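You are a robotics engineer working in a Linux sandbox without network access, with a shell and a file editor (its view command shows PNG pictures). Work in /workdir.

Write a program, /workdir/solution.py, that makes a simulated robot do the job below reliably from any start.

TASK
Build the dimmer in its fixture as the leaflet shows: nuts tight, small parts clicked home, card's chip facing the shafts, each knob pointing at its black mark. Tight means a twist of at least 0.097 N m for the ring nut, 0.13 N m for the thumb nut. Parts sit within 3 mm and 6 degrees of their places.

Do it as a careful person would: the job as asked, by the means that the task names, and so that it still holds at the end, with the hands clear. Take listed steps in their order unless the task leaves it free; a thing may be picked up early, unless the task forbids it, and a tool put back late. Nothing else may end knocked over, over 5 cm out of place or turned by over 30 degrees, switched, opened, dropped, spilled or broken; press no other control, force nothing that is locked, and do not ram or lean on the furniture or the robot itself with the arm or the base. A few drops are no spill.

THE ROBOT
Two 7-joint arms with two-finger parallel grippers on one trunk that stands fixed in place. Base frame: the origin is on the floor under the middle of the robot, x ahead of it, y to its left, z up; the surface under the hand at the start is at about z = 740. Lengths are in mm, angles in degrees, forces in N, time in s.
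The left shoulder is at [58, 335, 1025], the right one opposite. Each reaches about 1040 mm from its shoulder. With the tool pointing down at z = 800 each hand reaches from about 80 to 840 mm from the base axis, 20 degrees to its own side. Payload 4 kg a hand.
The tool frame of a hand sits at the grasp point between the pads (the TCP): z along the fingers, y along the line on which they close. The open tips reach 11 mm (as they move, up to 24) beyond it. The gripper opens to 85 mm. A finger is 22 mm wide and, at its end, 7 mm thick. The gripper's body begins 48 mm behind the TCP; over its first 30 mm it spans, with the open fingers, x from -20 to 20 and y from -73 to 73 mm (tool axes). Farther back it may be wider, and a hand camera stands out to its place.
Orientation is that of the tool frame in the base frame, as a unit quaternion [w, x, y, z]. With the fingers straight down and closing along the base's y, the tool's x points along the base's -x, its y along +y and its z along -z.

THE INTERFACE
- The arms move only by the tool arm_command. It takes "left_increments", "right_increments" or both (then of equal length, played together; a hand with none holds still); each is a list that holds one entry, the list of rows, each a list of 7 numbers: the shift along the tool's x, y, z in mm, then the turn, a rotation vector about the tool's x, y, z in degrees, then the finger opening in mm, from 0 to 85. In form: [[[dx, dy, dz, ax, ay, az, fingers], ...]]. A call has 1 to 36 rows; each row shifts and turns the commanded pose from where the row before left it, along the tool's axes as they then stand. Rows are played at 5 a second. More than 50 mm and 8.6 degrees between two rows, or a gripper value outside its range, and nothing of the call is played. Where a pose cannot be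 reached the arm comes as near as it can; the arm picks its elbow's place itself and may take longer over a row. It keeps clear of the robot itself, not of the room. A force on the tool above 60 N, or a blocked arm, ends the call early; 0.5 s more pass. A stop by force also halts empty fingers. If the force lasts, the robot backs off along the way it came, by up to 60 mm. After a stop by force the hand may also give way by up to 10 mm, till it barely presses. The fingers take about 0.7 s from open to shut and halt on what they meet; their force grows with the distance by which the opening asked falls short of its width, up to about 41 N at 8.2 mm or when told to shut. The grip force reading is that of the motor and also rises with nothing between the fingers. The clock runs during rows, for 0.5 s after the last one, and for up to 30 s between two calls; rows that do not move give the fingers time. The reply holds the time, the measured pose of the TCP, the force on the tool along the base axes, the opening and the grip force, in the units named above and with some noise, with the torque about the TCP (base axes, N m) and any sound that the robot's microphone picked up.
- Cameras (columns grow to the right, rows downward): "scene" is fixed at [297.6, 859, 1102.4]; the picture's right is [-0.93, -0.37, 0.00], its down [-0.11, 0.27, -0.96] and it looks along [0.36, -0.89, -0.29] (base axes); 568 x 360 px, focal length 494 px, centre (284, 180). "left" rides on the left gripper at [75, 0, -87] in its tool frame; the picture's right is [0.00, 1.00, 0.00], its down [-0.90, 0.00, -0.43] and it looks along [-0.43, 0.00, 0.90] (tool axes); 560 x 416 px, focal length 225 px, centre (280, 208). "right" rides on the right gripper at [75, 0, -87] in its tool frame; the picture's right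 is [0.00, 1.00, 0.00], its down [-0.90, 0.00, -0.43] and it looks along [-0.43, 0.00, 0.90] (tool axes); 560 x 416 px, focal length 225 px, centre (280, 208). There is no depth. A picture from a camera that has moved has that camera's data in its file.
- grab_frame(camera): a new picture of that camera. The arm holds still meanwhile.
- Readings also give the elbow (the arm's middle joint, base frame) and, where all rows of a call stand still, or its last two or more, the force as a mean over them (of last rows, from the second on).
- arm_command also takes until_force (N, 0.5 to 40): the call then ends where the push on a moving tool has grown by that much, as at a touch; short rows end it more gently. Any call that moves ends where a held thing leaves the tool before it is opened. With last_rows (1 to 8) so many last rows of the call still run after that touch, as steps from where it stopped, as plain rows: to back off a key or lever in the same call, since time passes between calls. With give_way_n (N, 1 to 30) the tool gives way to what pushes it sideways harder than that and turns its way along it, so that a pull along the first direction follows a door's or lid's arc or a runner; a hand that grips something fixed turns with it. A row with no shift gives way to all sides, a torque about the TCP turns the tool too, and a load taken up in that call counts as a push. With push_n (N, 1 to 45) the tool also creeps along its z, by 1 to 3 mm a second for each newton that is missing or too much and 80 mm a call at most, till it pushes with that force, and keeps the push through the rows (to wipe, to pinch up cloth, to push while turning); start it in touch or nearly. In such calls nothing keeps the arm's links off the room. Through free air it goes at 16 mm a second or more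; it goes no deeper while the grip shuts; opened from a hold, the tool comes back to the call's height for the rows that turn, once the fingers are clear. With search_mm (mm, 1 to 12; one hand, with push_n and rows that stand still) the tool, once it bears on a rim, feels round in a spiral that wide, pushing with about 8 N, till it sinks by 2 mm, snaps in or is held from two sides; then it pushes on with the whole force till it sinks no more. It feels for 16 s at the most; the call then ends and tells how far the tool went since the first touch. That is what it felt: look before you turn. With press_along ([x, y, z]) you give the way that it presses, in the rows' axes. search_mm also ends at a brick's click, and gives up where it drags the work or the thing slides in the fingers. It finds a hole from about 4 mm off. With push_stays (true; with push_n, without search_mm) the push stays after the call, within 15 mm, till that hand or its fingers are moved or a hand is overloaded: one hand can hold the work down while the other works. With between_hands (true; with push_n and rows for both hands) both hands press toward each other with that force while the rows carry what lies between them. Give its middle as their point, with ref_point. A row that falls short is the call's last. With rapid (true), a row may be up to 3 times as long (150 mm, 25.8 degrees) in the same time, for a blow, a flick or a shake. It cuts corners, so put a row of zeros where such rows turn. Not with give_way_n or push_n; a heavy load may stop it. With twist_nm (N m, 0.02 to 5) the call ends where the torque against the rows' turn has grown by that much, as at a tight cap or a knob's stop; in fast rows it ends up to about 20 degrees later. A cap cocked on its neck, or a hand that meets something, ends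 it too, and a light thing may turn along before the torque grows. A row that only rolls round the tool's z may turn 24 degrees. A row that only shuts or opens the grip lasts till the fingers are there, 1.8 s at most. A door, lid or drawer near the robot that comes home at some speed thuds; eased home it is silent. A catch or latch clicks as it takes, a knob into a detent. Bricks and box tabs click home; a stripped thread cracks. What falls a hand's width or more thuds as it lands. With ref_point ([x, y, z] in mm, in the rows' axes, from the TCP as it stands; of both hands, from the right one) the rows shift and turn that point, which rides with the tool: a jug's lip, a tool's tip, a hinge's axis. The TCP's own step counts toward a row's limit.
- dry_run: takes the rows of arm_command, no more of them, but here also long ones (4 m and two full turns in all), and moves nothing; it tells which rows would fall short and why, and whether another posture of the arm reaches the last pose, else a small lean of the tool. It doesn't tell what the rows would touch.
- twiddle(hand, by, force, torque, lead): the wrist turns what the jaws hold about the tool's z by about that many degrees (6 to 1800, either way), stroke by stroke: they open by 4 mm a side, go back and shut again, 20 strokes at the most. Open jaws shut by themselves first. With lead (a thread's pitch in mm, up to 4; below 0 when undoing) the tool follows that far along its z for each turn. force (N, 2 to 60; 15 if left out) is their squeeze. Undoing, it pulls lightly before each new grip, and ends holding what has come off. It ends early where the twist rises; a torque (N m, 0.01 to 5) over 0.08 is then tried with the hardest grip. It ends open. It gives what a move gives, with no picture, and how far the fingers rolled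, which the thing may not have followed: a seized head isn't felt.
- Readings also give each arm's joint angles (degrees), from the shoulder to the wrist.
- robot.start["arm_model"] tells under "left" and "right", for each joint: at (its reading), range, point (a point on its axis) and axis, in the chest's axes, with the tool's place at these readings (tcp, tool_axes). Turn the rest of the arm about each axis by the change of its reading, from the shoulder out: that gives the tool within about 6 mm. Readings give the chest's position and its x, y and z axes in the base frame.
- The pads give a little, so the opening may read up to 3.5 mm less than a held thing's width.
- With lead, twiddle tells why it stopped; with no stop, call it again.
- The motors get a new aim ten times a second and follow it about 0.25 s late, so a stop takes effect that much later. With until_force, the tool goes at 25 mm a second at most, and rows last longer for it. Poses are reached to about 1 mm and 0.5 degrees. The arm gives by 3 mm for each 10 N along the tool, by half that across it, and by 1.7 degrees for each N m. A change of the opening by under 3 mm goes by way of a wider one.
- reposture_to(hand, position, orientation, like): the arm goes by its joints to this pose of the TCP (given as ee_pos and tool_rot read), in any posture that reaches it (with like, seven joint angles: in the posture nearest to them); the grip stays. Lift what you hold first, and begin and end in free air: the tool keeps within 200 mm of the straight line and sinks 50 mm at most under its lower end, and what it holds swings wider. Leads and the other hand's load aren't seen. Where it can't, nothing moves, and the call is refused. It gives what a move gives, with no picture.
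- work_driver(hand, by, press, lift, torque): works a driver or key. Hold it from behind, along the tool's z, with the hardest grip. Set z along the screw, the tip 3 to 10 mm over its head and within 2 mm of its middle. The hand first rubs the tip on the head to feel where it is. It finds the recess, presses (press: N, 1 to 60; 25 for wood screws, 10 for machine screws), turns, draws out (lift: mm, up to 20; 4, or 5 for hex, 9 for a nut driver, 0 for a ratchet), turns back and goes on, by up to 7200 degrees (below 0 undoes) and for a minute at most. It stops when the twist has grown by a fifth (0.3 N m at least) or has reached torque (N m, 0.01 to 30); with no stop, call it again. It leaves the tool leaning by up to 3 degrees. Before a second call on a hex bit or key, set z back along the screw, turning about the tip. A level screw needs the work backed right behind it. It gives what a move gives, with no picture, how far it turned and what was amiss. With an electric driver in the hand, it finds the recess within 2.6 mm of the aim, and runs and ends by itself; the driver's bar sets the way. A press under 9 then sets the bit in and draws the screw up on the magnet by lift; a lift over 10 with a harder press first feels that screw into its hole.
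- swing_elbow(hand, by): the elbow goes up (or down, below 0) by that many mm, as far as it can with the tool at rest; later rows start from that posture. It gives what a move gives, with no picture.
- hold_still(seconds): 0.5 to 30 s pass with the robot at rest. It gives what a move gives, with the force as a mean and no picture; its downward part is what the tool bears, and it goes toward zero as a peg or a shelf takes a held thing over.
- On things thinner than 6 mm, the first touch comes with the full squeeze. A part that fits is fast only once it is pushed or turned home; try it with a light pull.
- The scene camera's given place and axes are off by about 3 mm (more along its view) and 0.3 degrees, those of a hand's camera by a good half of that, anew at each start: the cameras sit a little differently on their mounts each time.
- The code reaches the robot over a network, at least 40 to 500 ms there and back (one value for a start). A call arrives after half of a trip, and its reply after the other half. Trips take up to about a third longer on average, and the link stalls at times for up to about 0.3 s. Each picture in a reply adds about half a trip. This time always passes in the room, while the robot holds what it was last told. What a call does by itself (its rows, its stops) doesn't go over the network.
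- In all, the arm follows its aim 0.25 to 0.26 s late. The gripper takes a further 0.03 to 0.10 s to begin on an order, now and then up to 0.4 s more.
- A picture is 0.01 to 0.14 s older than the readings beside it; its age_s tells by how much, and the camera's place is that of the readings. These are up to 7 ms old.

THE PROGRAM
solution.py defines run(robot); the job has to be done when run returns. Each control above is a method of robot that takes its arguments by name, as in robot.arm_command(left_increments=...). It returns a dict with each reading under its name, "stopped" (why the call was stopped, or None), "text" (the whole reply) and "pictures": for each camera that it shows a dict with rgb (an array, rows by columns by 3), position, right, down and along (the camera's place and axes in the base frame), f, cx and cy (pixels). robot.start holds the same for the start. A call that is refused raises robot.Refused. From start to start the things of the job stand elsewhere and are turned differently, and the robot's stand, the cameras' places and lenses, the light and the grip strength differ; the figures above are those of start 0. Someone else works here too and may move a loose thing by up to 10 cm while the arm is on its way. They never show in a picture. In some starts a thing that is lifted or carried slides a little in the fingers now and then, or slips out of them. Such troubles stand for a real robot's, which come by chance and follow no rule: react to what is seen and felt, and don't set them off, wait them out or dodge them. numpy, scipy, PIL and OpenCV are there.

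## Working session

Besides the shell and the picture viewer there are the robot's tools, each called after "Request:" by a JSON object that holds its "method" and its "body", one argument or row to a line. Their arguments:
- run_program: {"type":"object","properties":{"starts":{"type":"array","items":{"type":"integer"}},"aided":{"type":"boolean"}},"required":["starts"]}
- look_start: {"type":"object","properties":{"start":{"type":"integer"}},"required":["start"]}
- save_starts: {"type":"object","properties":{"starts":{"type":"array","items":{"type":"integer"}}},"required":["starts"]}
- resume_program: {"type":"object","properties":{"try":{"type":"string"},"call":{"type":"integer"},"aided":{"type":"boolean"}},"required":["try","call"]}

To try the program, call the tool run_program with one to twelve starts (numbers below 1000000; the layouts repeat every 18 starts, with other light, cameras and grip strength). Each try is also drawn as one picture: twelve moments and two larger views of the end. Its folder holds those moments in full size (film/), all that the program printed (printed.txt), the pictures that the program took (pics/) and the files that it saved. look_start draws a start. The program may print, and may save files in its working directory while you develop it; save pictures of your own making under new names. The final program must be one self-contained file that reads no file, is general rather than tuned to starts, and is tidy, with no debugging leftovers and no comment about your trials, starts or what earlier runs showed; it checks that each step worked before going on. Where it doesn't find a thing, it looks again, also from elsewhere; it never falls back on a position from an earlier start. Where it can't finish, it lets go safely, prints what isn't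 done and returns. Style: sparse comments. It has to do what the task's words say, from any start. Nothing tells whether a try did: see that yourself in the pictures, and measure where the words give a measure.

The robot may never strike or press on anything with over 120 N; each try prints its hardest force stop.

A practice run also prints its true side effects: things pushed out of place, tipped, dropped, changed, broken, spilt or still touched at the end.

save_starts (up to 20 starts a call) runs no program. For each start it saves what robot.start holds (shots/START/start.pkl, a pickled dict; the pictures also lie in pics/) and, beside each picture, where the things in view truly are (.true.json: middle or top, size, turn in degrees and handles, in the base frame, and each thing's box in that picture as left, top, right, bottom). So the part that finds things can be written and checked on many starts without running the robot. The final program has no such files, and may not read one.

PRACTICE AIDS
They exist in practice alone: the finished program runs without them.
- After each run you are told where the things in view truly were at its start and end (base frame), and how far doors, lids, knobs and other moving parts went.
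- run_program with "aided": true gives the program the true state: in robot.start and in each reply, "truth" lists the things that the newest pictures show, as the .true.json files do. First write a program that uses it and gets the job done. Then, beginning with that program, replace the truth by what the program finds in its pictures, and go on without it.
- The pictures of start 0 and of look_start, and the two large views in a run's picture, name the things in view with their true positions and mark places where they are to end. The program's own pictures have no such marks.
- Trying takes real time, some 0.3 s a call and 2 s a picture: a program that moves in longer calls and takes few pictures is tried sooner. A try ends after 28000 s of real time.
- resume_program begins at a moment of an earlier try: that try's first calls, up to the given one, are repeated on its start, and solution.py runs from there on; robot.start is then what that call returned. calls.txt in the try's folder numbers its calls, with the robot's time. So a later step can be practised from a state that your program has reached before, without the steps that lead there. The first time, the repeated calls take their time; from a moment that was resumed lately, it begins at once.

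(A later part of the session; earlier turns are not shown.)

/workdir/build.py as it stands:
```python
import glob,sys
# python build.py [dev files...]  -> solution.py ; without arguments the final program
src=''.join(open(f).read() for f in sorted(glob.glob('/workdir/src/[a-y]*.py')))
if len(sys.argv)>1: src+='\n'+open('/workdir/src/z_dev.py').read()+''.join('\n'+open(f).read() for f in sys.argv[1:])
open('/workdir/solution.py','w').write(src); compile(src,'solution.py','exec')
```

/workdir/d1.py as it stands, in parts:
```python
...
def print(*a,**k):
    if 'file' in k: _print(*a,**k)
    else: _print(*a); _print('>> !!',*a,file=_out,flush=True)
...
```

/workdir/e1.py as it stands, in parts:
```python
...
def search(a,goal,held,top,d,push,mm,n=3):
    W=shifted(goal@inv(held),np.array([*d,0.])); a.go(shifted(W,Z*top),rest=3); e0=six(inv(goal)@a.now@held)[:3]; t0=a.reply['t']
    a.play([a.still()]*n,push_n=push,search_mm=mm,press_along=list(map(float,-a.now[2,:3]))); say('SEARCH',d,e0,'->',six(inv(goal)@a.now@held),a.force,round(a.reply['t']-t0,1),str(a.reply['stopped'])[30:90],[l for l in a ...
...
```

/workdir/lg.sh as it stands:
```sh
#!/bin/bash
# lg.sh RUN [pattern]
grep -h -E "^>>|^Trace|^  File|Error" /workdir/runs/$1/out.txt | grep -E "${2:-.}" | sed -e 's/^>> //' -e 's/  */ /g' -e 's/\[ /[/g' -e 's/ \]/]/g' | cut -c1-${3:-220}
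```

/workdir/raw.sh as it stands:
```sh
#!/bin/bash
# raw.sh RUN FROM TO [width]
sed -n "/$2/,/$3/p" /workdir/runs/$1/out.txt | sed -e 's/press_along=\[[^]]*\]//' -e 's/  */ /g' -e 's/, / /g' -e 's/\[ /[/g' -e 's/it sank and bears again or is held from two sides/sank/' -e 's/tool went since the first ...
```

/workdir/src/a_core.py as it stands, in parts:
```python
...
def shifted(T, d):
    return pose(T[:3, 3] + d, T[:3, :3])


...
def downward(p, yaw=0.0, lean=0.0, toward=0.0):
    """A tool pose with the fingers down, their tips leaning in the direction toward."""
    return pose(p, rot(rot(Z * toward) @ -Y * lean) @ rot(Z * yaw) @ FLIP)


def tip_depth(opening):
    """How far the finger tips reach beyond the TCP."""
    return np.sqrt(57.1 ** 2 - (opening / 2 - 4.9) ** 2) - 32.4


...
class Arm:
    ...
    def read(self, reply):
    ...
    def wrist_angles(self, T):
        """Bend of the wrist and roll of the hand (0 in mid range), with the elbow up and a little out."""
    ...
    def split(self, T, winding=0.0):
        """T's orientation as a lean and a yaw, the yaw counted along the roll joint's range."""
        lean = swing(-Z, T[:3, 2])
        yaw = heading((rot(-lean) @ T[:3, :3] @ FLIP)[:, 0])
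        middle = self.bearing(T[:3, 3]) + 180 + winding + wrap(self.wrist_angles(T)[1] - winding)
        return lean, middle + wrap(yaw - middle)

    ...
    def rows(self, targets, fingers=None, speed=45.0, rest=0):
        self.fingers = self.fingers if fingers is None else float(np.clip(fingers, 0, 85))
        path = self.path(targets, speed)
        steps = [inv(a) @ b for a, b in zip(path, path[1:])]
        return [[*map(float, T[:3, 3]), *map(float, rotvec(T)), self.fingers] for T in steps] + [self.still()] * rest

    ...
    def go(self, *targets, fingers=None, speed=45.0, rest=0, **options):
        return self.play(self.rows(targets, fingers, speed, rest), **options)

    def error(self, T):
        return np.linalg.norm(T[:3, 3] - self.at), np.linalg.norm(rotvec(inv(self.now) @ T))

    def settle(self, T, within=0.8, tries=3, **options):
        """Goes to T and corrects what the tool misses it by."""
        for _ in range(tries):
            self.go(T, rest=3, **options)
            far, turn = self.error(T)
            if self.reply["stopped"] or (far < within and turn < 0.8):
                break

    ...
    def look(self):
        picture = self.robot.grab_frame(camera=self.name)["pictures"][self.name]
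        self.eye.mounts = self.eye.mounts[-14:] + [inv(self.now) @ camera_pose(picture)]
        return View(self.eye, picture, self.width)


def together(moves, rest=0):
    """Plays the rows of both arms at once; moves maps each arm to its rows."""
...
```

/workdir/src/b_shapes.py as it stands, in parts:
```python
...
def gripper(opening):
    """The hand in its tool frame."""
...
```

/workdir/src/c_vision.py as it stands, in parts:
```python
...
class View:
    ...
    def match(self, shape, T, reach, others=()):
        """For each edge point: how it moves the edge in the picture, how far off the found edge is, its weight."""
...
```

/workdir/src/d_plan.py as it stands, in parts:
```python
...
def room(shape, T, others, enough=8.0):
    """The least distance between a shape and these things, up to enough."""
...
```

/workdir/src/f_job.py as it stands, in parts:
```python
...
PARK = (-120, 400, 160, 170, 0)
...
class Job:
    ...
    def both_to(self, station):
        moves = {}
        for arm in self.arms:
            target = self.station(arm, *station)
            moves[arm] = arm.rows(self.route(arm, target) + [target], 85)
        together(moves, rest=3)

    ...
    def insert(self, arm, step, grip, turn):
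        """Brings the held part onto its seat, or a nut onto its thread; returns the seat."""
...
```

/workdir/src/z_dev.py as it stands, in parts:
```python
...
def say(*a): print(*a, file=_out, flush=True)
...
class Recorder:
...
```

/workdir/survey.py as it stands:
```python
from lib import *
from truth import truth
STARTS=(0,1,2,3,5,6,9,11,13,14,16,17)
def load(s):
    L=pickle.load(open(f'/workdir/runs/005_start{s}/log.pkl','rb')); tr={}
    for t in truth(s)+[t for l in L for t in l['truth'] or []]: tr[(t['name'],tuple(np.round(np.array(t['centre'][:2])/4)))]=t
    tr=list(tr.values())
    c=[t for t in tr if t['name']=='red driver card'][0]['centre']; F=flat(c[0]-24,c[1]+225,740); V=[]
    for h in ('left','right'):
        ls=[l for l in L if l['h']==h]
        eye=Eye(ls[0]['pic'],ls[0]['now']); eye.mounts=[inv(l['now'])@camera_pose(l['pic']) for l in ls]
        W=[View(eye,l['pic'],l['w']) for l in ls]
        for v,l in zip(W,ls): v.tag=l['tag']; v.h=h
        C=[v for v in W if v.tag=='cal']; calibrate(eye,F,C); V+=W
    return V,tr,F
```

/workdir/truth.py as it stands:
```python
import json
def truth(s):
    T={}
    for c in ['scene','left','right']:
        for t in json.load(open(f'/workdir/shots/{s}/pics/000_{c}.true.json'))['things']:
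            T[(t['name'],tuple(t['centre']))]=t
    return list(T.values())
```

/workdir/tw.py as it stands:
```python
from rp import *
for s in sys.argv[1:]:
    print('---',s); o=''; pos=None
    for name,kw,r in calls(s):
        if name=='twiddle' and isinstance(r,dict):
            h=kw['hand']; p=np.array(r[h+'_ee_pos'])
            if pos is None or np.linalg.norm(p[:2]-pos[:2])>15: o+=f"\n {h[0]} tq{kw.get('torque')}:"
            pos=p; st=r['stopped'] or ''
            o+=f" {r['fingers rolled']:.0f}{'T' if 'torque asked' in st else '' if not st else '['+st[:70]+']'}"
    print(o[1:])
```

```bash
cd /workdir && cat > t30.py <<'E'
import re,sys,glob,collections
R=collections.defaultdict(list)
for run in sorted(glob.glob(f'runs/{sys.argv[1]}_start*')):
    L=open(run+'/out.txt').read().split('\n')
    for i,l in enumerate(L):
        if l.startswith('>> press'):
            name=re.match(r'>> press (.*?) (True|False) \[(.*?)\]',l); kind=[k for k in 'board relay card fuse cover thumb ring lens knob'.split() if k in name[1]][0]
            zend=float(name[3].split()[2]); seq=[]; j=i-1
            while L[j].startswith('   #') and ('until_force' in L[j] or 'push_n' in L[j]): seq.insert(0,L[j]); j-=1
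            zs=[float(re.search(r't=[\d.]+ \[(.*?)\]',s)[1].split(',')[2]) for s in seq]
            R[kind].append(' '.join(('S' if 'search' in s else 'P' if 'push_n' in s else 'u')+f'{z-zs[-1]+zend:.1f}'+('*' if 'snap' in s else '') for s,z in zip(seq,zs))+('' if name[2]=='True' else ' X'))
for k,v in R.items(): print(k,len(v),'|'.join(v[:40]))
E
python t30.py 016; cat t28.py | head -30
```

```text
board 12 u-0.2|u-0.0|u-0.1|u-0.2|u4.6 S-2.2|u-0.3|u-0.3|u0.4|u0.1|u-0.1|u0.1|u-0.0
relay 12 u4.9 S-0.4*|u5.2 S-0.3*|u4.6 S-1.2*|u5.1 S-0.2*|u3.7 S-1.2*|u4.1 S-1.3*|u4.7 S-0.9*|u3.9 S-0.5*|u4.4 S-0.8*|u4.7 S-1.1*|u4.6 S-0.9*|u6.1 S-0.7*
card 11 u-0.1*|u-0.1*|u0.1*|u-0.0*|u0.4*|u-0.2*|u-0.1*|u-0.4*|u-0.3*|u-0.0*|u5.5 S-0.6*
fuse 8 u3.8 S-1.2*|u3.9 S-0.5*|u3.3 P-1.2*|u3.1 P-0.8*|u3.7 P-0.6*|u3.0 P-0.8*|u2.8 P-0.9*|u6.0 S0.5*
cover 17 u30.6 u0.6|u29.6 u19.3 S6.4 P6.4 X|u29.2 u15.5 S6.1 P6.1 X|u29.6 u18.4 S6.2 P6.2 X|u31.2 u1.2|u30.0 u12.7 S-1.0|u29.4 u-0.7|u30.4 u22.8 S12.2 P11.8 X|u29.1 u21.8 S11.6 P7.2 X|u29.4 u20.4 S6.3 P5.8 X|u31.4 u12.5 S-0.2|u29.0 u8.7 S4.0 P4.0 X|u28.4 u9.2 S3.4 P3.4 X|u30.3 u4.1 S3.2 P3.1 X|u30.6 u0.2|u31.1 u12.8 S0.3|u30.6 u10.8 S-0.4
thumb 16 u8.2 S2.0|u4.5|u4.4|u9.0 S4.4|u4.2|u4.6|u3.7|u9.7 S2.9|u4.8|u8.0 S4.0|u9.3 S3.0|u4.7|u9.9 S4.2|u4.7|u4.7|u4.6
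ring 32 u5.2|u5.0|u5.4|u5.6|u5.2|u5.3|u7.2 S4.1|u5.7|u5.1|u5.2|u5.7|u5.3|u4.7|u9.9 S4.5|u5.0|u5.1|u5.7|u5.3|u5.6|u5.2|u22.5 S4.8|u5.3|u5.9|u5.6|u5.3|u5.8|u5.9|u5.8|u5.0|u7.8 S5.8|u8.7 S5.4|u23.3 S4.8
lens 23 u5.0 S-1.2*|u5.6 S-0.1*|u5.4 S-0.7*|u-0.3*|u0.0*|u-0.4*|u0.5*|u-0.8*|u-0.3*|u-0.1*|u4.9 S-1.0*|u-0.3*|u0.3*|u0.0*|u-0.1*|u3.9 P-0.2*|u-0.6*|u-0.1 P-0.5*|u0.3*|u-0.1*|u0.1*|u-0.5*|u5.0 S-0.4*
knob 34 u-0.8*|u11.6 P-1.8*|u-0.6*|u-0.1 P-1.0*|u-0.4*|u-0.7*|u-0.4*|u11.1 P-0.3*|u-0.2*|u-0.2*|u11.8 P-0.7*|u-0.5*|u11.1 P-1.3*|u11.5 P-2.2 X|u12.0 P-2.4 X|u-0.7 P-2.6*|u-0.8*|u13.2 S-1.3*|u11.6 P-0.7*|u-0.7*|u11.9 P0.3*|u-0.7*|u-0.3*|u11.9 P-0.3*|u-0.3*|u11.8 P-0.4*|u11.5 P-0.5*|u12.0 P-0.3*|u0.1*|u0.5 P-0.4*|u-0.1*|u11.6 P-0.6*|u12.0 P-0.4*|u-0.1*
from rp import *
import collections
R=collections.defaultdict(list)
def meas(v):
    k,T=v.load.kind,v.load.pose
    sh=grid(5,0.5,(v.tool[:3,0],))
    U,s=sweep(k.shape,[T],sh,[v]); frame=pose(T[:3,3],v.tool[:3,:3])
    U=fit(k.shape,U,[v],(5,0,0,0,0,0),(1.5,1.5),frame=frame)
    V=fit(k.shape,T,[v],(2,0,0,0,0,0),(3,2.5,2,1.5,1.5),frame=frame)
    return (U[:3,3]-T[:3,3])@v.tool[:3,0],(V[:3,3]-T[:3,3])@v.tool[:3,0],support(k.shape,T,[v])[0]
for s in (1,2,3,4,5,6,7,8,9,10,11,16):
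    a=None
    for v in pics(f'016_start{s}',lambda i,m:m['load'] and m['caller'][-1] in('_after_take','insert')):
        if v.load.kind.shape.radius>50: continue
        if v.caller[-1]=='_after_take': a=meas(v)
        elif a: R[v.load.kind.name.replace('red ','').replace('yellow ','').replace('green ','').replace('blue ','')].append((s,v.i,*a,*meas(v))); a=None
for k,L in R.items():
    L=np.array(L); print(k,len(L)); print('  take sweep',L[:,2].round(1)); print('  ins  sweep',L[:,5].round(1)); print('  ins  fit  ',L[:,6].round(1))
```

```bash
cd /workdir && grep -l "press.*knob False" runs/016*/out.txt; r=$(grep -l "press.*knob False" runs/016*/out.txt | head -1); grep -n -B14 -A16 "press.*knob False" $r | sed -e 's/press_along=\[[^]]*\]//' -e 's/  */ /g' -e 's/, / /g' | cut -c1-170 | head -60
```

```text
runs/016_start2/out.txt
781- #635 arm l4 until_force=5 t=3296.1 [614.7 311.0 770.7] F[0.0 0.8 -0.2] w29.1 g0.0
782- #636 arm l2 t=3297.4 [614.6 311.0 770.6] F[0.1 -0.2 0.7] w20.6 g21.2
783- #637 gra camera=left pic177
784->> taken 20.6 21.2 TRUE d=[-1.3 -1.6 -0.5] yaw=-0 tilt=0
785- #638 arm l3 t=3298.9 [615.2 311.7 782.9] F[-0.3 -0.5 -0.5] w20.6 g20.4
786- #639 arm l23 t=3304.3 [632.4 -37.9 856.6] F[0.6 0.4 -0.4] w20.6 g20.6
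787- #640 arm l5 until_force=5 t=3306.0 [632.5 -37.8 849.7] F[0.6 0.0 0.3] w20.6 g21.5
788- #641 gra camera=left pic178
789->> inhand [-0. -0. 0.] [ 0.02 -0.01 -9.49] sup 0.50 47 TRUE d=[ 1.1 0.1 -0.1] yaw=-10 tilt=0
790- #642 arm l6 t=3308.2 [631.8 -38.2 844.0] F[0.4 -0.8 0.2] w20.6 g20.6
791- #643 arm l4 t=3309.6 [631.8 -38.2 843.9] F[-0.2 0.1 -0.2] w20.6 g20.9
792- #644 arm l4 t=3311.1 [631.3 -39.0 843.4] F[-0.2 0.4 -0.2] w20.6 g20.2
793- #645 arm l14 until_force=4 t=3313.2 [630.1 -39.3 837.8] F[-1.2 0.4 -0.1] w20.6 g20.9 STOP row 7: force [line]
794- #646 arm l12 push_n=15 t=3316.2 [630.2 -39.8 824.1] F[-6.8 1.8 15.3] w20.6 g21.0
795:>> press yellow knob False [-1.87 -1.33 -2.19] 5s
796- #647 arm l6 t=3318.1 [630.7 -39.9 836.1] F[-1.6 0.9 1.5] w20.6 g20.8
797- #648 arm l5 until_force=5 t=3319.8 [632.5 -38.4 838.3] F[-1.9 -0.6 1.8] w20.6 g20.9
798- #649 arm l5 until_force=5 t=3321.5 [632.0 -38.3 846.4] F[1.3 -0.1 0.2] w20.6 g21.0
799- #650 gra camera=left pic179
800->> inhand [0. 0. 0.] [-0.01 -0. 2.74] sup 0.68 47 TRUE d=[0.5 0.5 1.1] yaw=-7 tilt=2
801- #651 arm l5 t=3323.5 [631.4 -38.4 843.5] F[0.6 0.6 0.3] w20.6 g20.6
802- #652 arm l4 t=3324.9 [632.7 -39.2 843.4] F[-0.3 -0.1 1.0] w20.6 g20.8
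803- #653 arm l4 t=3326.4 [631.5 -37.7 842.9] F[0.2 0.9 0.1] w20.6 g20.8
804- #654 arm l13 until_force=4 t=3328.6 [631.2 -38.0 838.3] F[-0.6 -0.1 0.4] w20.6 g20.6 STOP row 7: force [line]
805- #655 arm l12 push_n=15 t=3331.6 [630.4 -39.6 823.9] F[-6.6 0.6 15.1] w20.6 g21.2
806:>> press yellow knob False [-1.66 -1.16 -2.39] 5s
807- #656 arm l6 t=3333.5 [630.7 -39.0 832.4] F[0.6 -3.8 -2.0] w20.6 g20.7
808- #657 arm l5 until_force=5 t=3335.1 [633.9 -35.8 838.8] F[-0.3 0.8 -0.5] w20.6 g20.3
809- #658 arm l5 until_force=5 t=3336.8 [631.1 -37.9 846.0] F[0.2 -0.2 -0.6] w20.6 g20.4
810- #659 gra camera=left pic180
811->> inhand [-0. 0. 0.] [0. 0.01 2.47] sup 0.51 47 TRUE d=[0.5 0.1 1.7] yaw=-4 tilt=6
812- #660 arm l5 t=3338.8 [632.6 -38.6 843.9] F[0.7 -0.3 -0.7] w20.6 g20.6
813- #661 arm l4 t=3340.2 [632.2 -38.4 843.6] F[0.9 0.4 0.0] w20.6 g21.1
814- #662 arm l14 until_force=4 t=3344.1 [630.4 -39.4 825.6] F[-0.8 -0.5 0.2] w20.6 g20.5 STOP row 14: force [line]
815- #663 arm l12 push_n=15 t=3347.1 [630.7 -39.8 823.7] F[-7.6 4.3 13.4] w20.6 g20.9 | heard: snap
816->> press yellow knob True [-1.36 -1.4 -2.59] 7s
817- #664 arm l2 t=3348.8 [630.7 -39.7 823.3] F[0.4 0.0 0.1] w25.5 g0.0
818- #665 arm l8 t=3351.1 [631.1 -39.7 857.9] F[0.6 -0.1 0.3] w25.5 g0.0
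819- #666 gra camera=left pic181
820->> check [ 0. 0. -0.] sup 0.47 60 TRUE d=[-1.2 -1.5 -0.7] yaw=-4 tilt=0 (np.float64(130.63855679410992) np.float32(0.73876417))
821->> ==== green knob t= 3351.1 call 666 23:39:53 cpu=214
822- #667 arm l22 t=3356.9 [724.7 89.2 819.4] F[-0.5 0.9 0.3] w44.8 g0.1
```

```bash
cd /workdir && ./raw.sh 016_start10 "==== card" "==== fuse" 200 | head -40; ./raw.sh 016_start11 "left the tool" "survey" 200 | head; grep -B8 "left the tool" runs/016_start11/out.txt | cut -c1-200
```

```text
>> ==== card t= 162.6 call 60 22:10:03 cpu=12
 #61 arm r19 t=168.2 [663.9 -284.9 821.5] F[0.1 -1.1 -0.2] w28.3 g0.0
 #62 pic20
>> hover right card 0.4s [0.03 0.11 0. 0.07] s=1.00 TRUE d=[-0.6 0.2 -0.1] yaw=-0 tilt=0
>> take right card [665.63 -285.2 743.6 ] w=3.6 cost=0.0 lean=0 yaw=270 stretch=610
 #63 arm r5 t=171.2 [665.3 -285.7 792.2] F[-0.2 0.3 0.3] w12.7 g0.1
 #64 arm r6 uf=5 t=173.3 [664.5 -285.2 780.7] F[-0.6 0.5 0.5] w12.7 g0.1
 #65 arm r2 t=174.9 [664.3 -285.2 780.8] F[-1.0 -0.1 -0.1] w3.4 g34.4
 #66 pic21
>> taken 3.4 34.4 TRUE d=[-0.9 0.7 0.9] yaw=-0 tilt=1
 #67 arm r3 t=177.2 [664.2 -284.8 792.3] F[0.0 -0.2 0.2] w3.4 g35.1
 #68 arm r15 t=179.5 [659.0 -200.1 850.5] F[-1.4 1.8 0.7] w0.0 g31.4 STOP row 7: the held thing left the tool [meas]
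>> !! card: the right hand did not get to its place: stopped in row 7 (right hand): the held thing left the tool; the commanded pose is now the measured one
 #69 pic22
 #70 pic23
 #71 pic24
 #72 pic25
>> ==== card t= 179.5 call 72 22:10:28 cpu=13
 #73 arm l29 r29 t=189.7
 #74 pic26
 #75 pic27
 #76 arm l30 r30 t=198.1
 #77 pic28
 #78 pic29
 #79 arm l16 t=209.5 [520.7 339.8 899.1] F[0.0 0.1 -0.3] w85.1 g0.1
 #80 arm r18 t=214.7 [664.5 -285.2 822.0] F[-0.1 -0.4 -0.4] w27.6 g0.1
 #81 pic30
>> hover right card 0.4s [-0.09 0.55 0. 0.26] s=1.00 TRUE d=[52.4 -8.4 -11.1] yaw=-5 tilt=90
>> take right card [665.61 -284.6 743.6 ] w=3.6 cost=0.0 lean=0 yaw=270 stretch=610
 #82 arm r5 t=217.7 [665.4 -285.2 792.8] F[0.1 0.6 0.1] w12.7 g0.1
 #83 arm r6 uf=5 t=219.8 [665.2 -285.4 779.8] F[1.3 -0.1 -0.2] w12.7 g0.2
 #84 arm r4 uf=5 t=221.6 [665.2 -285.4 779.8] F[-0.7 0.3 1.4] w12.7 g0.1
 #85 arm r2 t=223.2 [664.8 -285.0 779.4] F[-0.4 0.6 -0.3] w0.0 g31.0
>> !! card: the fingers closed to 0.0 mm on the card
 #86 pic31
 #87 pic32
 #88 arm r2 t=226.1 [664.8 -284.9 779.4] F[0.7 -0.9 0.4] w6.0 g0.1
 #89 arm r6 t=228.3 [664.2 -285.4 809.8] F[0.4 0.1 -0.2] w6.0 g0.0
 #90 pic33
 #91 pic34
 #566 arm l25 t=2266.4 [705.8 138.2 855.0] F[0.0 -0.3 0.3] w0.0 g32.9 STOP row 13: the held thing left the tool [meas]
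>> !! green knob: the left hand did not get to its place: stopped in row 13 (left hand): the held thing left the tool; the commanded pose is now the measured one
 #567 pic150
 #568 pic151
 #569 pic152
 #570 pic153
>> ==== green knob t= 2266.4 call 570 23:06:24 cpu=164
 #571 arm l29 r29 t=2274.2
 #572 pic154
 #573 pic155
>> hover left green knob 0.3s [-0.52 -0.49 -0.   -1.6 ] s=0.82 TRUE d=[ 0.3 -0.6 -0.1] yaw=1 tilt=0
>> take left green knob [752.66 242.62 740.07] w=20.4 cost=0.0 lean=0 yaw=215 stretch=701
   #561 arm l6 t=2258.7 [752.5, 243.3, 789.4] F[0.7, -0.6, -0.7] w29.5 g0.1
   #562 arm l7 until_force=5 t=2260.7 [752.8, 242.6, 771.2] F[-0.2, -0.9, 0.0] w29.5 g0.0
   #563 arm l2 t=2261.9 [752.8, 242.4, 771.2] F[0.0, -0.2, 0.5] w20.7 g41.3
   #564 gra camera=left pic149
>> taken 20.7 41.3  TRUE d=[ 0.2  0.2 -0. ] yaw=0 tilt=1
   #565 arm l3 t=2263.3 [752.6, 242.7, 783.7] F[1.0, -1.0, 0.2] w20.7 g41.1
   #566 arm l25 t=2266.4 [705.8, 138.2, 855.0] F[0.0, -0.3, 0.3] w0.0 g32.9 STOP row 13: the held thing left the tool [meas]
>> !! green knob: the left hand did not get to its place: stopped in row 13 (left hand): the held thing left the tool; the commanded pose is now the measured one
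```

```bash
cd /workdir && python tw.py 016_start1 016_start2 016_start16 016_start5 016_start9 2>&1 | cut -c1-260 | head -40; grep -h "twi hand" runs/016*/out.txt | grep -o "STOP [^|]*" | sed 's/[0-9.]\+/N/g' | sort | uniq -c
```

```text
--- 016_start1
 l tq0.2: 900 900 557T 272T 448T 272T
 r tq0.2: 900 900 376T 900 452T
 l tq0.15: 900 900 428T 39T 608 470T 604
 l tq0.15: 900 900 367T 29T
 r tq0.15: 900 900 400T 509T 262T 499T 471T
 r tq0.15: 900 900 442T 59T 541T 29T
--- 016_start2
 l tq0.2: 900 900 390T 790 552
 r tq0.2: 900 900 509[it turns too hard, or the strokes slip, at about 0.19 N m] 545T 800
 l tq0.15: 900 900 360T 291T 790 263T 30T
 r tq0.15: 900 900 366T 29T
 r tq0.15: 900 900 452T 272T 30T 498 289T 30T
 r tq0.15: 900 900 401T 39T 39T 40T 302T 39T 482T 272T
--- 016_start16
 l tq0.2: 900 900 800 568 800
 r tq0.2: 900 900 443T 39T 278T 595 746T
 r tq0.15: 900 900 515T 400T 801 289T
 r tq0.15: 900 900 410T 261T 453T 39T 509 12T
 r tq0.15: 900 900 375T 498 628T 741 50T
 r tq0.15: 900 900 360T 342T 380T 522T 631
--- 016_start5
 l tq0.2: 900 900 366T 17T
 r tq0.2: 900 900 391T 2T
 l tq0.15: 900 900 356T 2T
 l tq0.15: 900 900 356T 2T
 r tq0.15: 900 900 355T 1T
 r tq0.15: 900 900 366T 1T
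--- 016_start9
 l tq0.2: 900 900 376T 1T
 r tq0.2: 900 900 385T 1T
 l tq0.15: 900 900 376T 22T
 l tq0.15: 900 900 376T 1T
 r tq0.15: 900 900 349T 2T
 r tq0.15: 900 900 402T 2T
      1 STOP it turns too hard, or the strokes slip, at about N N m 
    120 STOP the twist at the wrist rose to the torque asked for 
```

```bash
cd /workdir && cat t16.py; echo ------; cat t15.py | head -50; ls shots | head -40; grep -h "STOP plan" runs/016*/out.txt | cut -c1-150
```

```text
from survey import *
KN={k.name:k for k in (fixture_kind,tray_kind,cover_kind,board_kind)}
for s in [int(a) for a in sys.argv[1:]] or (0,3,5,6,11):
    V,tr,F=load(s); V=[v for v in V if v.tag!='cal']
    class Rb: start=pickle.load(open(f'shots/{s}/start.pkl','rb'))
    job=Job(Rb); job.middle=F[:3,3]; job.views=V
    for a in job.arms: a.fixture=F
    known=[Thing(KN[n],T) for n,T in pickle.load(open(f'/tmp/known{s}.pkl','rb'))]
    job.loose=known[1:]+find_small(V,F[:3,3],known)
    for kind,goal in ((board_kind,flat(0,0,20)),(cover_kind,flat(0,0,14))):
        th=job.candidates(kind)[0]; t0=time.time(); p=job.plan(th,kind.grips,[goal]); 
        if p[0]>25:
            n=len(job.free_spots(th)); t1=time.time(); p=job.plan_stop(th,[goal])
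            print(s,kind.name,six(th.pose),n,p and (round(p[0],1),p[1].name,p[2].tool[:3,3],between(p[2].tool[:3,2],-Z),p[2].tool[2,1],six(F@p[3])),round(t1-t0,1),round(time.time()-t1,1))
------
from lib import *
from truth import truth
KN={k.name:k for k in (cover_kind,board_kind,card_kind,fuse_kind,*SMALL)}
def tname(n): return n.replace(' lamp','').replace('blue relay','relay').replace('dimmer ','').replace('red driver ','').replace('ceramic ','')
for s in [int(a) for a in sys.argv[1:]] or range(18):
    st=pickle.load(open(f'shots/{s}/start.pkl','rb'))
    class Rb: start=st
    arms=[Arm(Rb,h) for h in ('left','right')]; tr=truth(s)
    c=[t for t in tr if t['name']=='red driver card'][0]['centre']; F=flat(c[0]-24,c[1]+225,740)
    for a in arms: a.fixture=F
    loose=[]
    for t in tr:
        k=KN[tname(t['name'])]; z=t['foot_top_z'][0]+3*(k is fuse_kind)
        loose.append(Thing(k,flat(*t['centre'][:2],z,t['yaw']+(-135 if k.shape is KNOB else 90))))
    fixed=[(FIXTURE,F),(TRAY,F@flat(0,-270,0))]; out=[]; t0=time.time()
    B=[(BOARD,F@flat(0,0,20))]; C=B+[(COVER,F@flat(0,0,14))]+[(KNOB,F@flat(-10,y,55)) for y in ()]
    for th in loose:
        k=th.kind; y=CHANNELS.get(k.name.split()[0],20)
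        goal,there={'board':(flat(0,0,20),[]),'cover':(flat(0,0,14),[]),'relay':(flat(13,40,22.5),B),'card':(flat(13,0,22),B),'fuse':(flat(13,-40,29.5),B),'thumb':(flat(0,100,48),C),'ring':(flat(-10,20,49),C),'lens':(flat(18,y,38),C),'knob':(flat(-10,y,55,135),C+[(KNOB,F@flat(-10,y+40,55))])}[[w for w in k.name.split() if w not in CHANNELS][0]]
        goals=turned(goal,range(0,360,k.period or 15) if k.shape is not KNOB else (0,))
        cost,a,g,goal=choose(arms,k.grips,th.pose,goals,[o for o in loose if o is not th]+fixed,there+fixed)
        if cost>6: out.append(f"{k.name}:{cost:.0f}"+(f"{a.name[0]}p{between(g.tool[:3,2],-Z):.0f}" if a else 'NONE'))
    print(s,F[:2,3],round(time.time()-t0,1),out)
0
1
10
11
12
13
14
15
16
17
2
3
4
5
6
7
8
9
>> STOP plan (np.float64(5.771242476076994), 'right', array([ -79.38, -200.34,   -0.21,   -0.04,   -0.05,    0.07]))
>> STOP plan (np.float64(20.654538063657075), 'right', array([-119.31, -260.39,   -0.21,   -0.04,   -0.05,    0.07]))
>> STOP plan (np.float64(35.45047661035465), 'left', array([ -99.4 , -180.27,   -0.44,    0.01,    0.  ,   -0.  ]))
>> STOP plan (np.float64(35.18612139275601), 'left', array([ -99.4 , -140.27,   -0.43,    0.01,    0.  ,   -0.  ]))
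>> STOP plan (np.float64(14.44184558845905), 'right', array([-100.14, -340.44,   -0.05,   -0.03,   -0.02,   -0.04]))
>> STOP plan (np.float64(12.894963374413289), 'left', array([-100.5 , -179.62,   -0.58,    0.05,   -0.01,   -0.08]))
>> STOP plan (np.float64(13.600919072932987), 'left', array([-100.5 , -179.62,   -0.58,    0.05,   -0.01,   -0.08]))
>> STOP plan (np.float64(12.830750119620907), 'right', array([  78.92, -399.97,   -0.12,   -0.03,   -0.03,  104.91]))
```

```bash
cd /workdir && cat > e5.py <<'E'
def run(robot):
    robot=Recorder(robot); job=Job(robot); L,R=job.arms
    def info(a): say('>>',a.name,a.at,'err',np.round(a.error(a.aim),1),'model',np.round(a.wrist_angles(a.now)),'q',a.reply[a.name+'_joint angles'],'elbow',a.reply[a.name+'_elbow'],a.reply['stopped'])
    H=np.array([480.,0,900])
    def tool(p,lean,toward,yaw): return downward(p,yaw,lean,toward)
    for name,(l1,y1,l2,y2,off) in dict(a=(45,90,45,0,-3.5),b=(45,-90,45,180,-3.5),c=(45,90,45,90,-3.5)).items():
        say('>> ---',name)
        T2=tool(H,l2,90,y2); up=-T2[:3,2]
        T1=tool(H,l1,-90,y1); T1=shifted(T1,up*off-T1[:3,2]*(tip_depth(7)-4))
        T2=shifted(T2,up*(9.5+tip_depth(20)))
        together({L:L.rows([shifted(T1,-T1[:3,2]*60)],7),R:R.rows([shifted(T2,up*80)],20)},3); info(L); info(R)
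        L.settle(T1); info(L)
        for d in (30,15,8,4,1,-2):
            R.go(shifted(T2,up*d),speed=5,until_force=4,rest=3); say('>> d',d,'got',round((R.at-T2[:3,3])@up,1),'room',round(room(gripper(20),R.now,[(gripper(7),L.now)]),1),R.reply['stopped'])
            if d==8: R.look(); L.look()
            if R.reply['stopped']: break
        R.go(shifted(T2,up*80)); L.go(shifted(T1,-T1[:3,2]*60))
    say('>> --- facing')
    T1=tool(H,80,-90,90); T2=tool(H,80,90,0)
    together({L:L.rows([shifted(T1,-T1[:3,2]*70)],7),R:R.rows([shifted(T2,-T2[:3,2]*70)],20)},3); info(L); info(R)
    job.both_to(PARK); info(L); info(R)
    for p,lean,toward,yaw in (((600,200,860),65,0,180),((600,200,860),65,-45,135),((600,100,860),65,-90,90),((500,200,860),65,-90,90),((600,200,860),25,0,0)):
        T=tool(np.array(p,float),lean,toward,yaw); L.go(T,rest=3); info(L)
    job.both_to(PARK); info(L)
E
python build.py e5.py
```

```text
(no output)
```

Request:
{"method": "run_program", "body": {
  "starts": [0],
  "aided": true
}}

```text
start 0: the program ran to its end; ended at 119 s after 51 calls; force stops 0; side effects: none; picture: runs/017_start0/film.png
truly, at the start (base frame, mm): dimmer board middle [781.0, 231.0, 764.0], turned 49.0 degrees; dimmer cover middle [766.0, -4.0, 755.0], turned 91.0 degrees; blue relay middle [829.0, -111.0, 749.0], turned 87.0 degrees; red driver card middle [664.0, -235.0, 753.0], turned -90.0 degrees; ceramic fuse middle [664.0, -325.0, 755.0], turned -90.0 degrees; ring nut middle [669.0, 379.0, 744.0], turned -116.0 degrees; red knob middle [565.0, 186.0, 749.0], turned -22.0 degrees; red lamp lens middle [605.0, -415.0, 749.0], turned -179.0 degrees; ring nut middle [525.0, 273.0, 744.0], turned -61.0 degrees; yellow knob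 middle [848.0, 357.0, 749.0], turned 140.0 degrees; yellow lamp lens middle [535.0, 22.0, 749.0], turned -60.0 degrees; ring nut middle [510.0, 131.0, 744.0], turned -62.0 degrees; green knob middle [666.0, 192.0, 749.0], turned 24.0 degrees; green lamp lens middle [631.0, 128.0, 755.0], turned 157.0 degrees; ring nut middle [509.0, 62.0, 744.0], turned -36.0 degrees; blue knob middle [610.0, 200.0, 749.0], turned 20.0 degrees
truly, at the end (base frame, mm): dimmer board middle [781.0, 231.0, 764.0], turned 49.0 degrees; dimmer cover middle [766.0, -4.0, 755.0], turned 91.0 degrees; blue relay middle [829.0, -111.0, 749.0], turned 87.0 degrees; red driver card middle [664.0, -235.0, 753.0], turned -90.0 degrees; ring nut middle [669.0, 379.0, 744.0], turned -116.0 degrees; red knob middle [565.0, 186.0, 749.0], turned -22.0 degrees; red lamp lens middle [605.0, -415.0, 749.0], turned -179.0 degrees; ring nut middle [525.0, 273.0, 744.0], turned -61.0 degrees; yellow knob middle [848.0, 357.0, 749.0], turned 140.0 degrees; yellow lamp lens middle [535.0, 22.0, 749.0], turned -60.0 degrees; ring nut middle [510.0, 131.0, 744.0], turned -62.0 degrees; green knob middle [666.0, 192.0, 749.0], turned 24.0 degrees; green lamp lens middle [631.0, 128.0, 755.0], turned 157.0 degrees; ring nut middle [509.0, 62.0, 744.0], turned -36.0 degrees; blue knob middle [610.0, 200.0, 749.0], turned 20.0 degrees; blue lamp lens middle [487.0, -304.0, 749.0], turned 173.0 degrees
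```

```bash
cd /workdir && ./lg.sh 017_start0 . 230; grep -v "^>>" runs/017_start0/out.txt | grep "|" | cut -c1-300 | head; cat runs/017_start0/printed.txt | tail -5
```

```text
--- a
left [479.8 59.6 955.6] err [0.4 0.1] model [47. -113.] q [-23.7, 36.8, -46.1, 105.4, -29.1, 38.9, 98.1] elbow [284.0, 439.2, 1365.3] None
right [480.1 -80.8 980.8] err [0.2 0.1] model [52. -159.] q [2.8, 25.8, -1.5, 104.8, -53.8, 59.8, -151.3] elbow [242.6, -323.8, 1405.1] None
left [479.6 17.5 912.5] err [0.4 0.1] model [40. -118.] q [-16.9, 42.7, -45.3, 106.4, -29.2, 29.7, 98.1] elbow [328.6, 418.0, 1337.5] None
d 30 got 29.3 room 8.0 None
d 15 got 15.1 room 8.0 None
d 8 got 7.7 room 8.0 None
d 4 got 3.2 room 5.2 None
d 1 got 0.7 room 2.8 None
d -2 got -2.2 room -0.2 None
--- b
left [480.6 59.6 953.2] err [1. 0.2] model [47. 66.] q [1.5, 29.1, -7.3, 106.3, -55.3, 53.4, -59.5] elbow [263.6, 328.8, 1390.9] None
right [480.1 -80.8 980.6] err [0.2 0.2] model [52. 21.] q [-21.8, 31.2, -37.5, 103.7, -35.9, 47.9, 13.8] elbow [255.2, -414.2, 1386.2] None
left [479.9 16.8 912.3] err [0.2 0.2] model [40. 61.] q [5.5, 34.2, -9.9, 107.5, -60.8, 45.2, -56.1] elbow [296.6, 312.6, 1372.5] None
d 30 got 29.8 room 8.0 None
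d 15 got 15.4 room 8.0 None
d 8 got 8.3 room 8.0 None
d 4 got 3.8 room 5.4 None
d 1 got 1.0 room 2.6 None
d -2 got -2.4 room -0.7 None
--- c
left [480.6 59.6 953.9] err [0.6 0.1] model [47. -114.] q [-23.1, 36.7, -45.2, 105.4, -30.2, 38.9, 99.3] elbow [283.1, 431.1, 1364.8] None
right [480.1 -79.7 981.1] err [0.7 0.4] model [51. -70.] q [-7.9, 26.6, -17.1, 104.7, -47.5, 53.8, -66.7] elbow [243.2, -361.6, 1403.5] None
left [479.7 17.1 912.] err [0.2 0.1] model [40. -119.] q [-16.5, 42.5, -44.6, 106.4, -30.4, 29.8, 99.3] elbow [330.2, 417.9, 1338.7] None
d 30 got 30.3 room 8.0 None
d 15 got 15.3 room 8.0 None
d 8 got 6.9 room 8.0 None
d 4 got 3.2 room 5.2 None
d 1 got 1.1 room 3.2 None
d -2 got -1.8 room 0.3 None
--- facing
left [480.6 68.5 911.8] err [0.5 0.2] model [71. -163.] q [-42.7, 77.1, -60.9, 109.1, -36.8, 33.7, 133.6] elbow [355.2, 617.2, 1122.1] None
right [479.9 -68.7 911.7] err [0.3 0.2] model [71. -106.] q [-17.6, 56.4, -16.6, 110.7, -75.9, 69.3, -106.8] elbow [389.7, -441.5, 1257.5] None
left [482.6 400.9 899.2] err [0.6 0.] model [53. -6.] q [-10.1, 25.7, -0.6, 102.7, 0.3, 51.7, 19.3] elbow [239.0, 364.5, 1404.5] None
right [479.3 -400.1 900.6] err [0.6 0.1] model [53. 6.] q [-21.5, 26.4, -16.6, 102.9, 9.3, 52.0, 10.8] elbow [229.6, -404.1, 1403.7] None
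left [598.3 199. 862.2] err [0.6 0.] model [74. 171.] q [42.6, 49.5, 21.6, 136.9, -19.2, -62.3, -18.5] elbow [300.9, 115.7, 1297.4] None
left [600.3 201. 860.2] err [0.2 3.4] model [51. 160.] q [-47.3, 126.1, -119.5, 125.1, -54.0, -69.1, -175.7] elbow [281.1, 590.5, 782.9] None
left [598.3 113.3 856.7] err [2.8 9.] model [57. -96.] q [-27.7, 121.8, -137.1, 91.1, -91.1, -83.5, 175.2] elbow [369.0, 513.9, 806.3] None
left [597.3 114. 856.4] err [26. 8.9] model [57. -97.] q [-24.1, 124.2, -144.1, 91.3, -87.5, -88.8, 175.4] elbow [373.6, 487.9, 791.8] None
left [597.3 114.3 856.6] err [17.2 31.] model [57. -97.] q [-22.8, 124.9, -146.6, 91.7, -86.0, -90.6, 175.6] elbow [373.0, 480.7, 787.1] None
left [390.4 322.8 892.2] err [23.7 6.2] model [60. 7.] q [-51.2, 82.3, -110.1, 107.4, -123.3, -99.2, 102.4] elbow [311.7, 663.0, 1087.5] None
```

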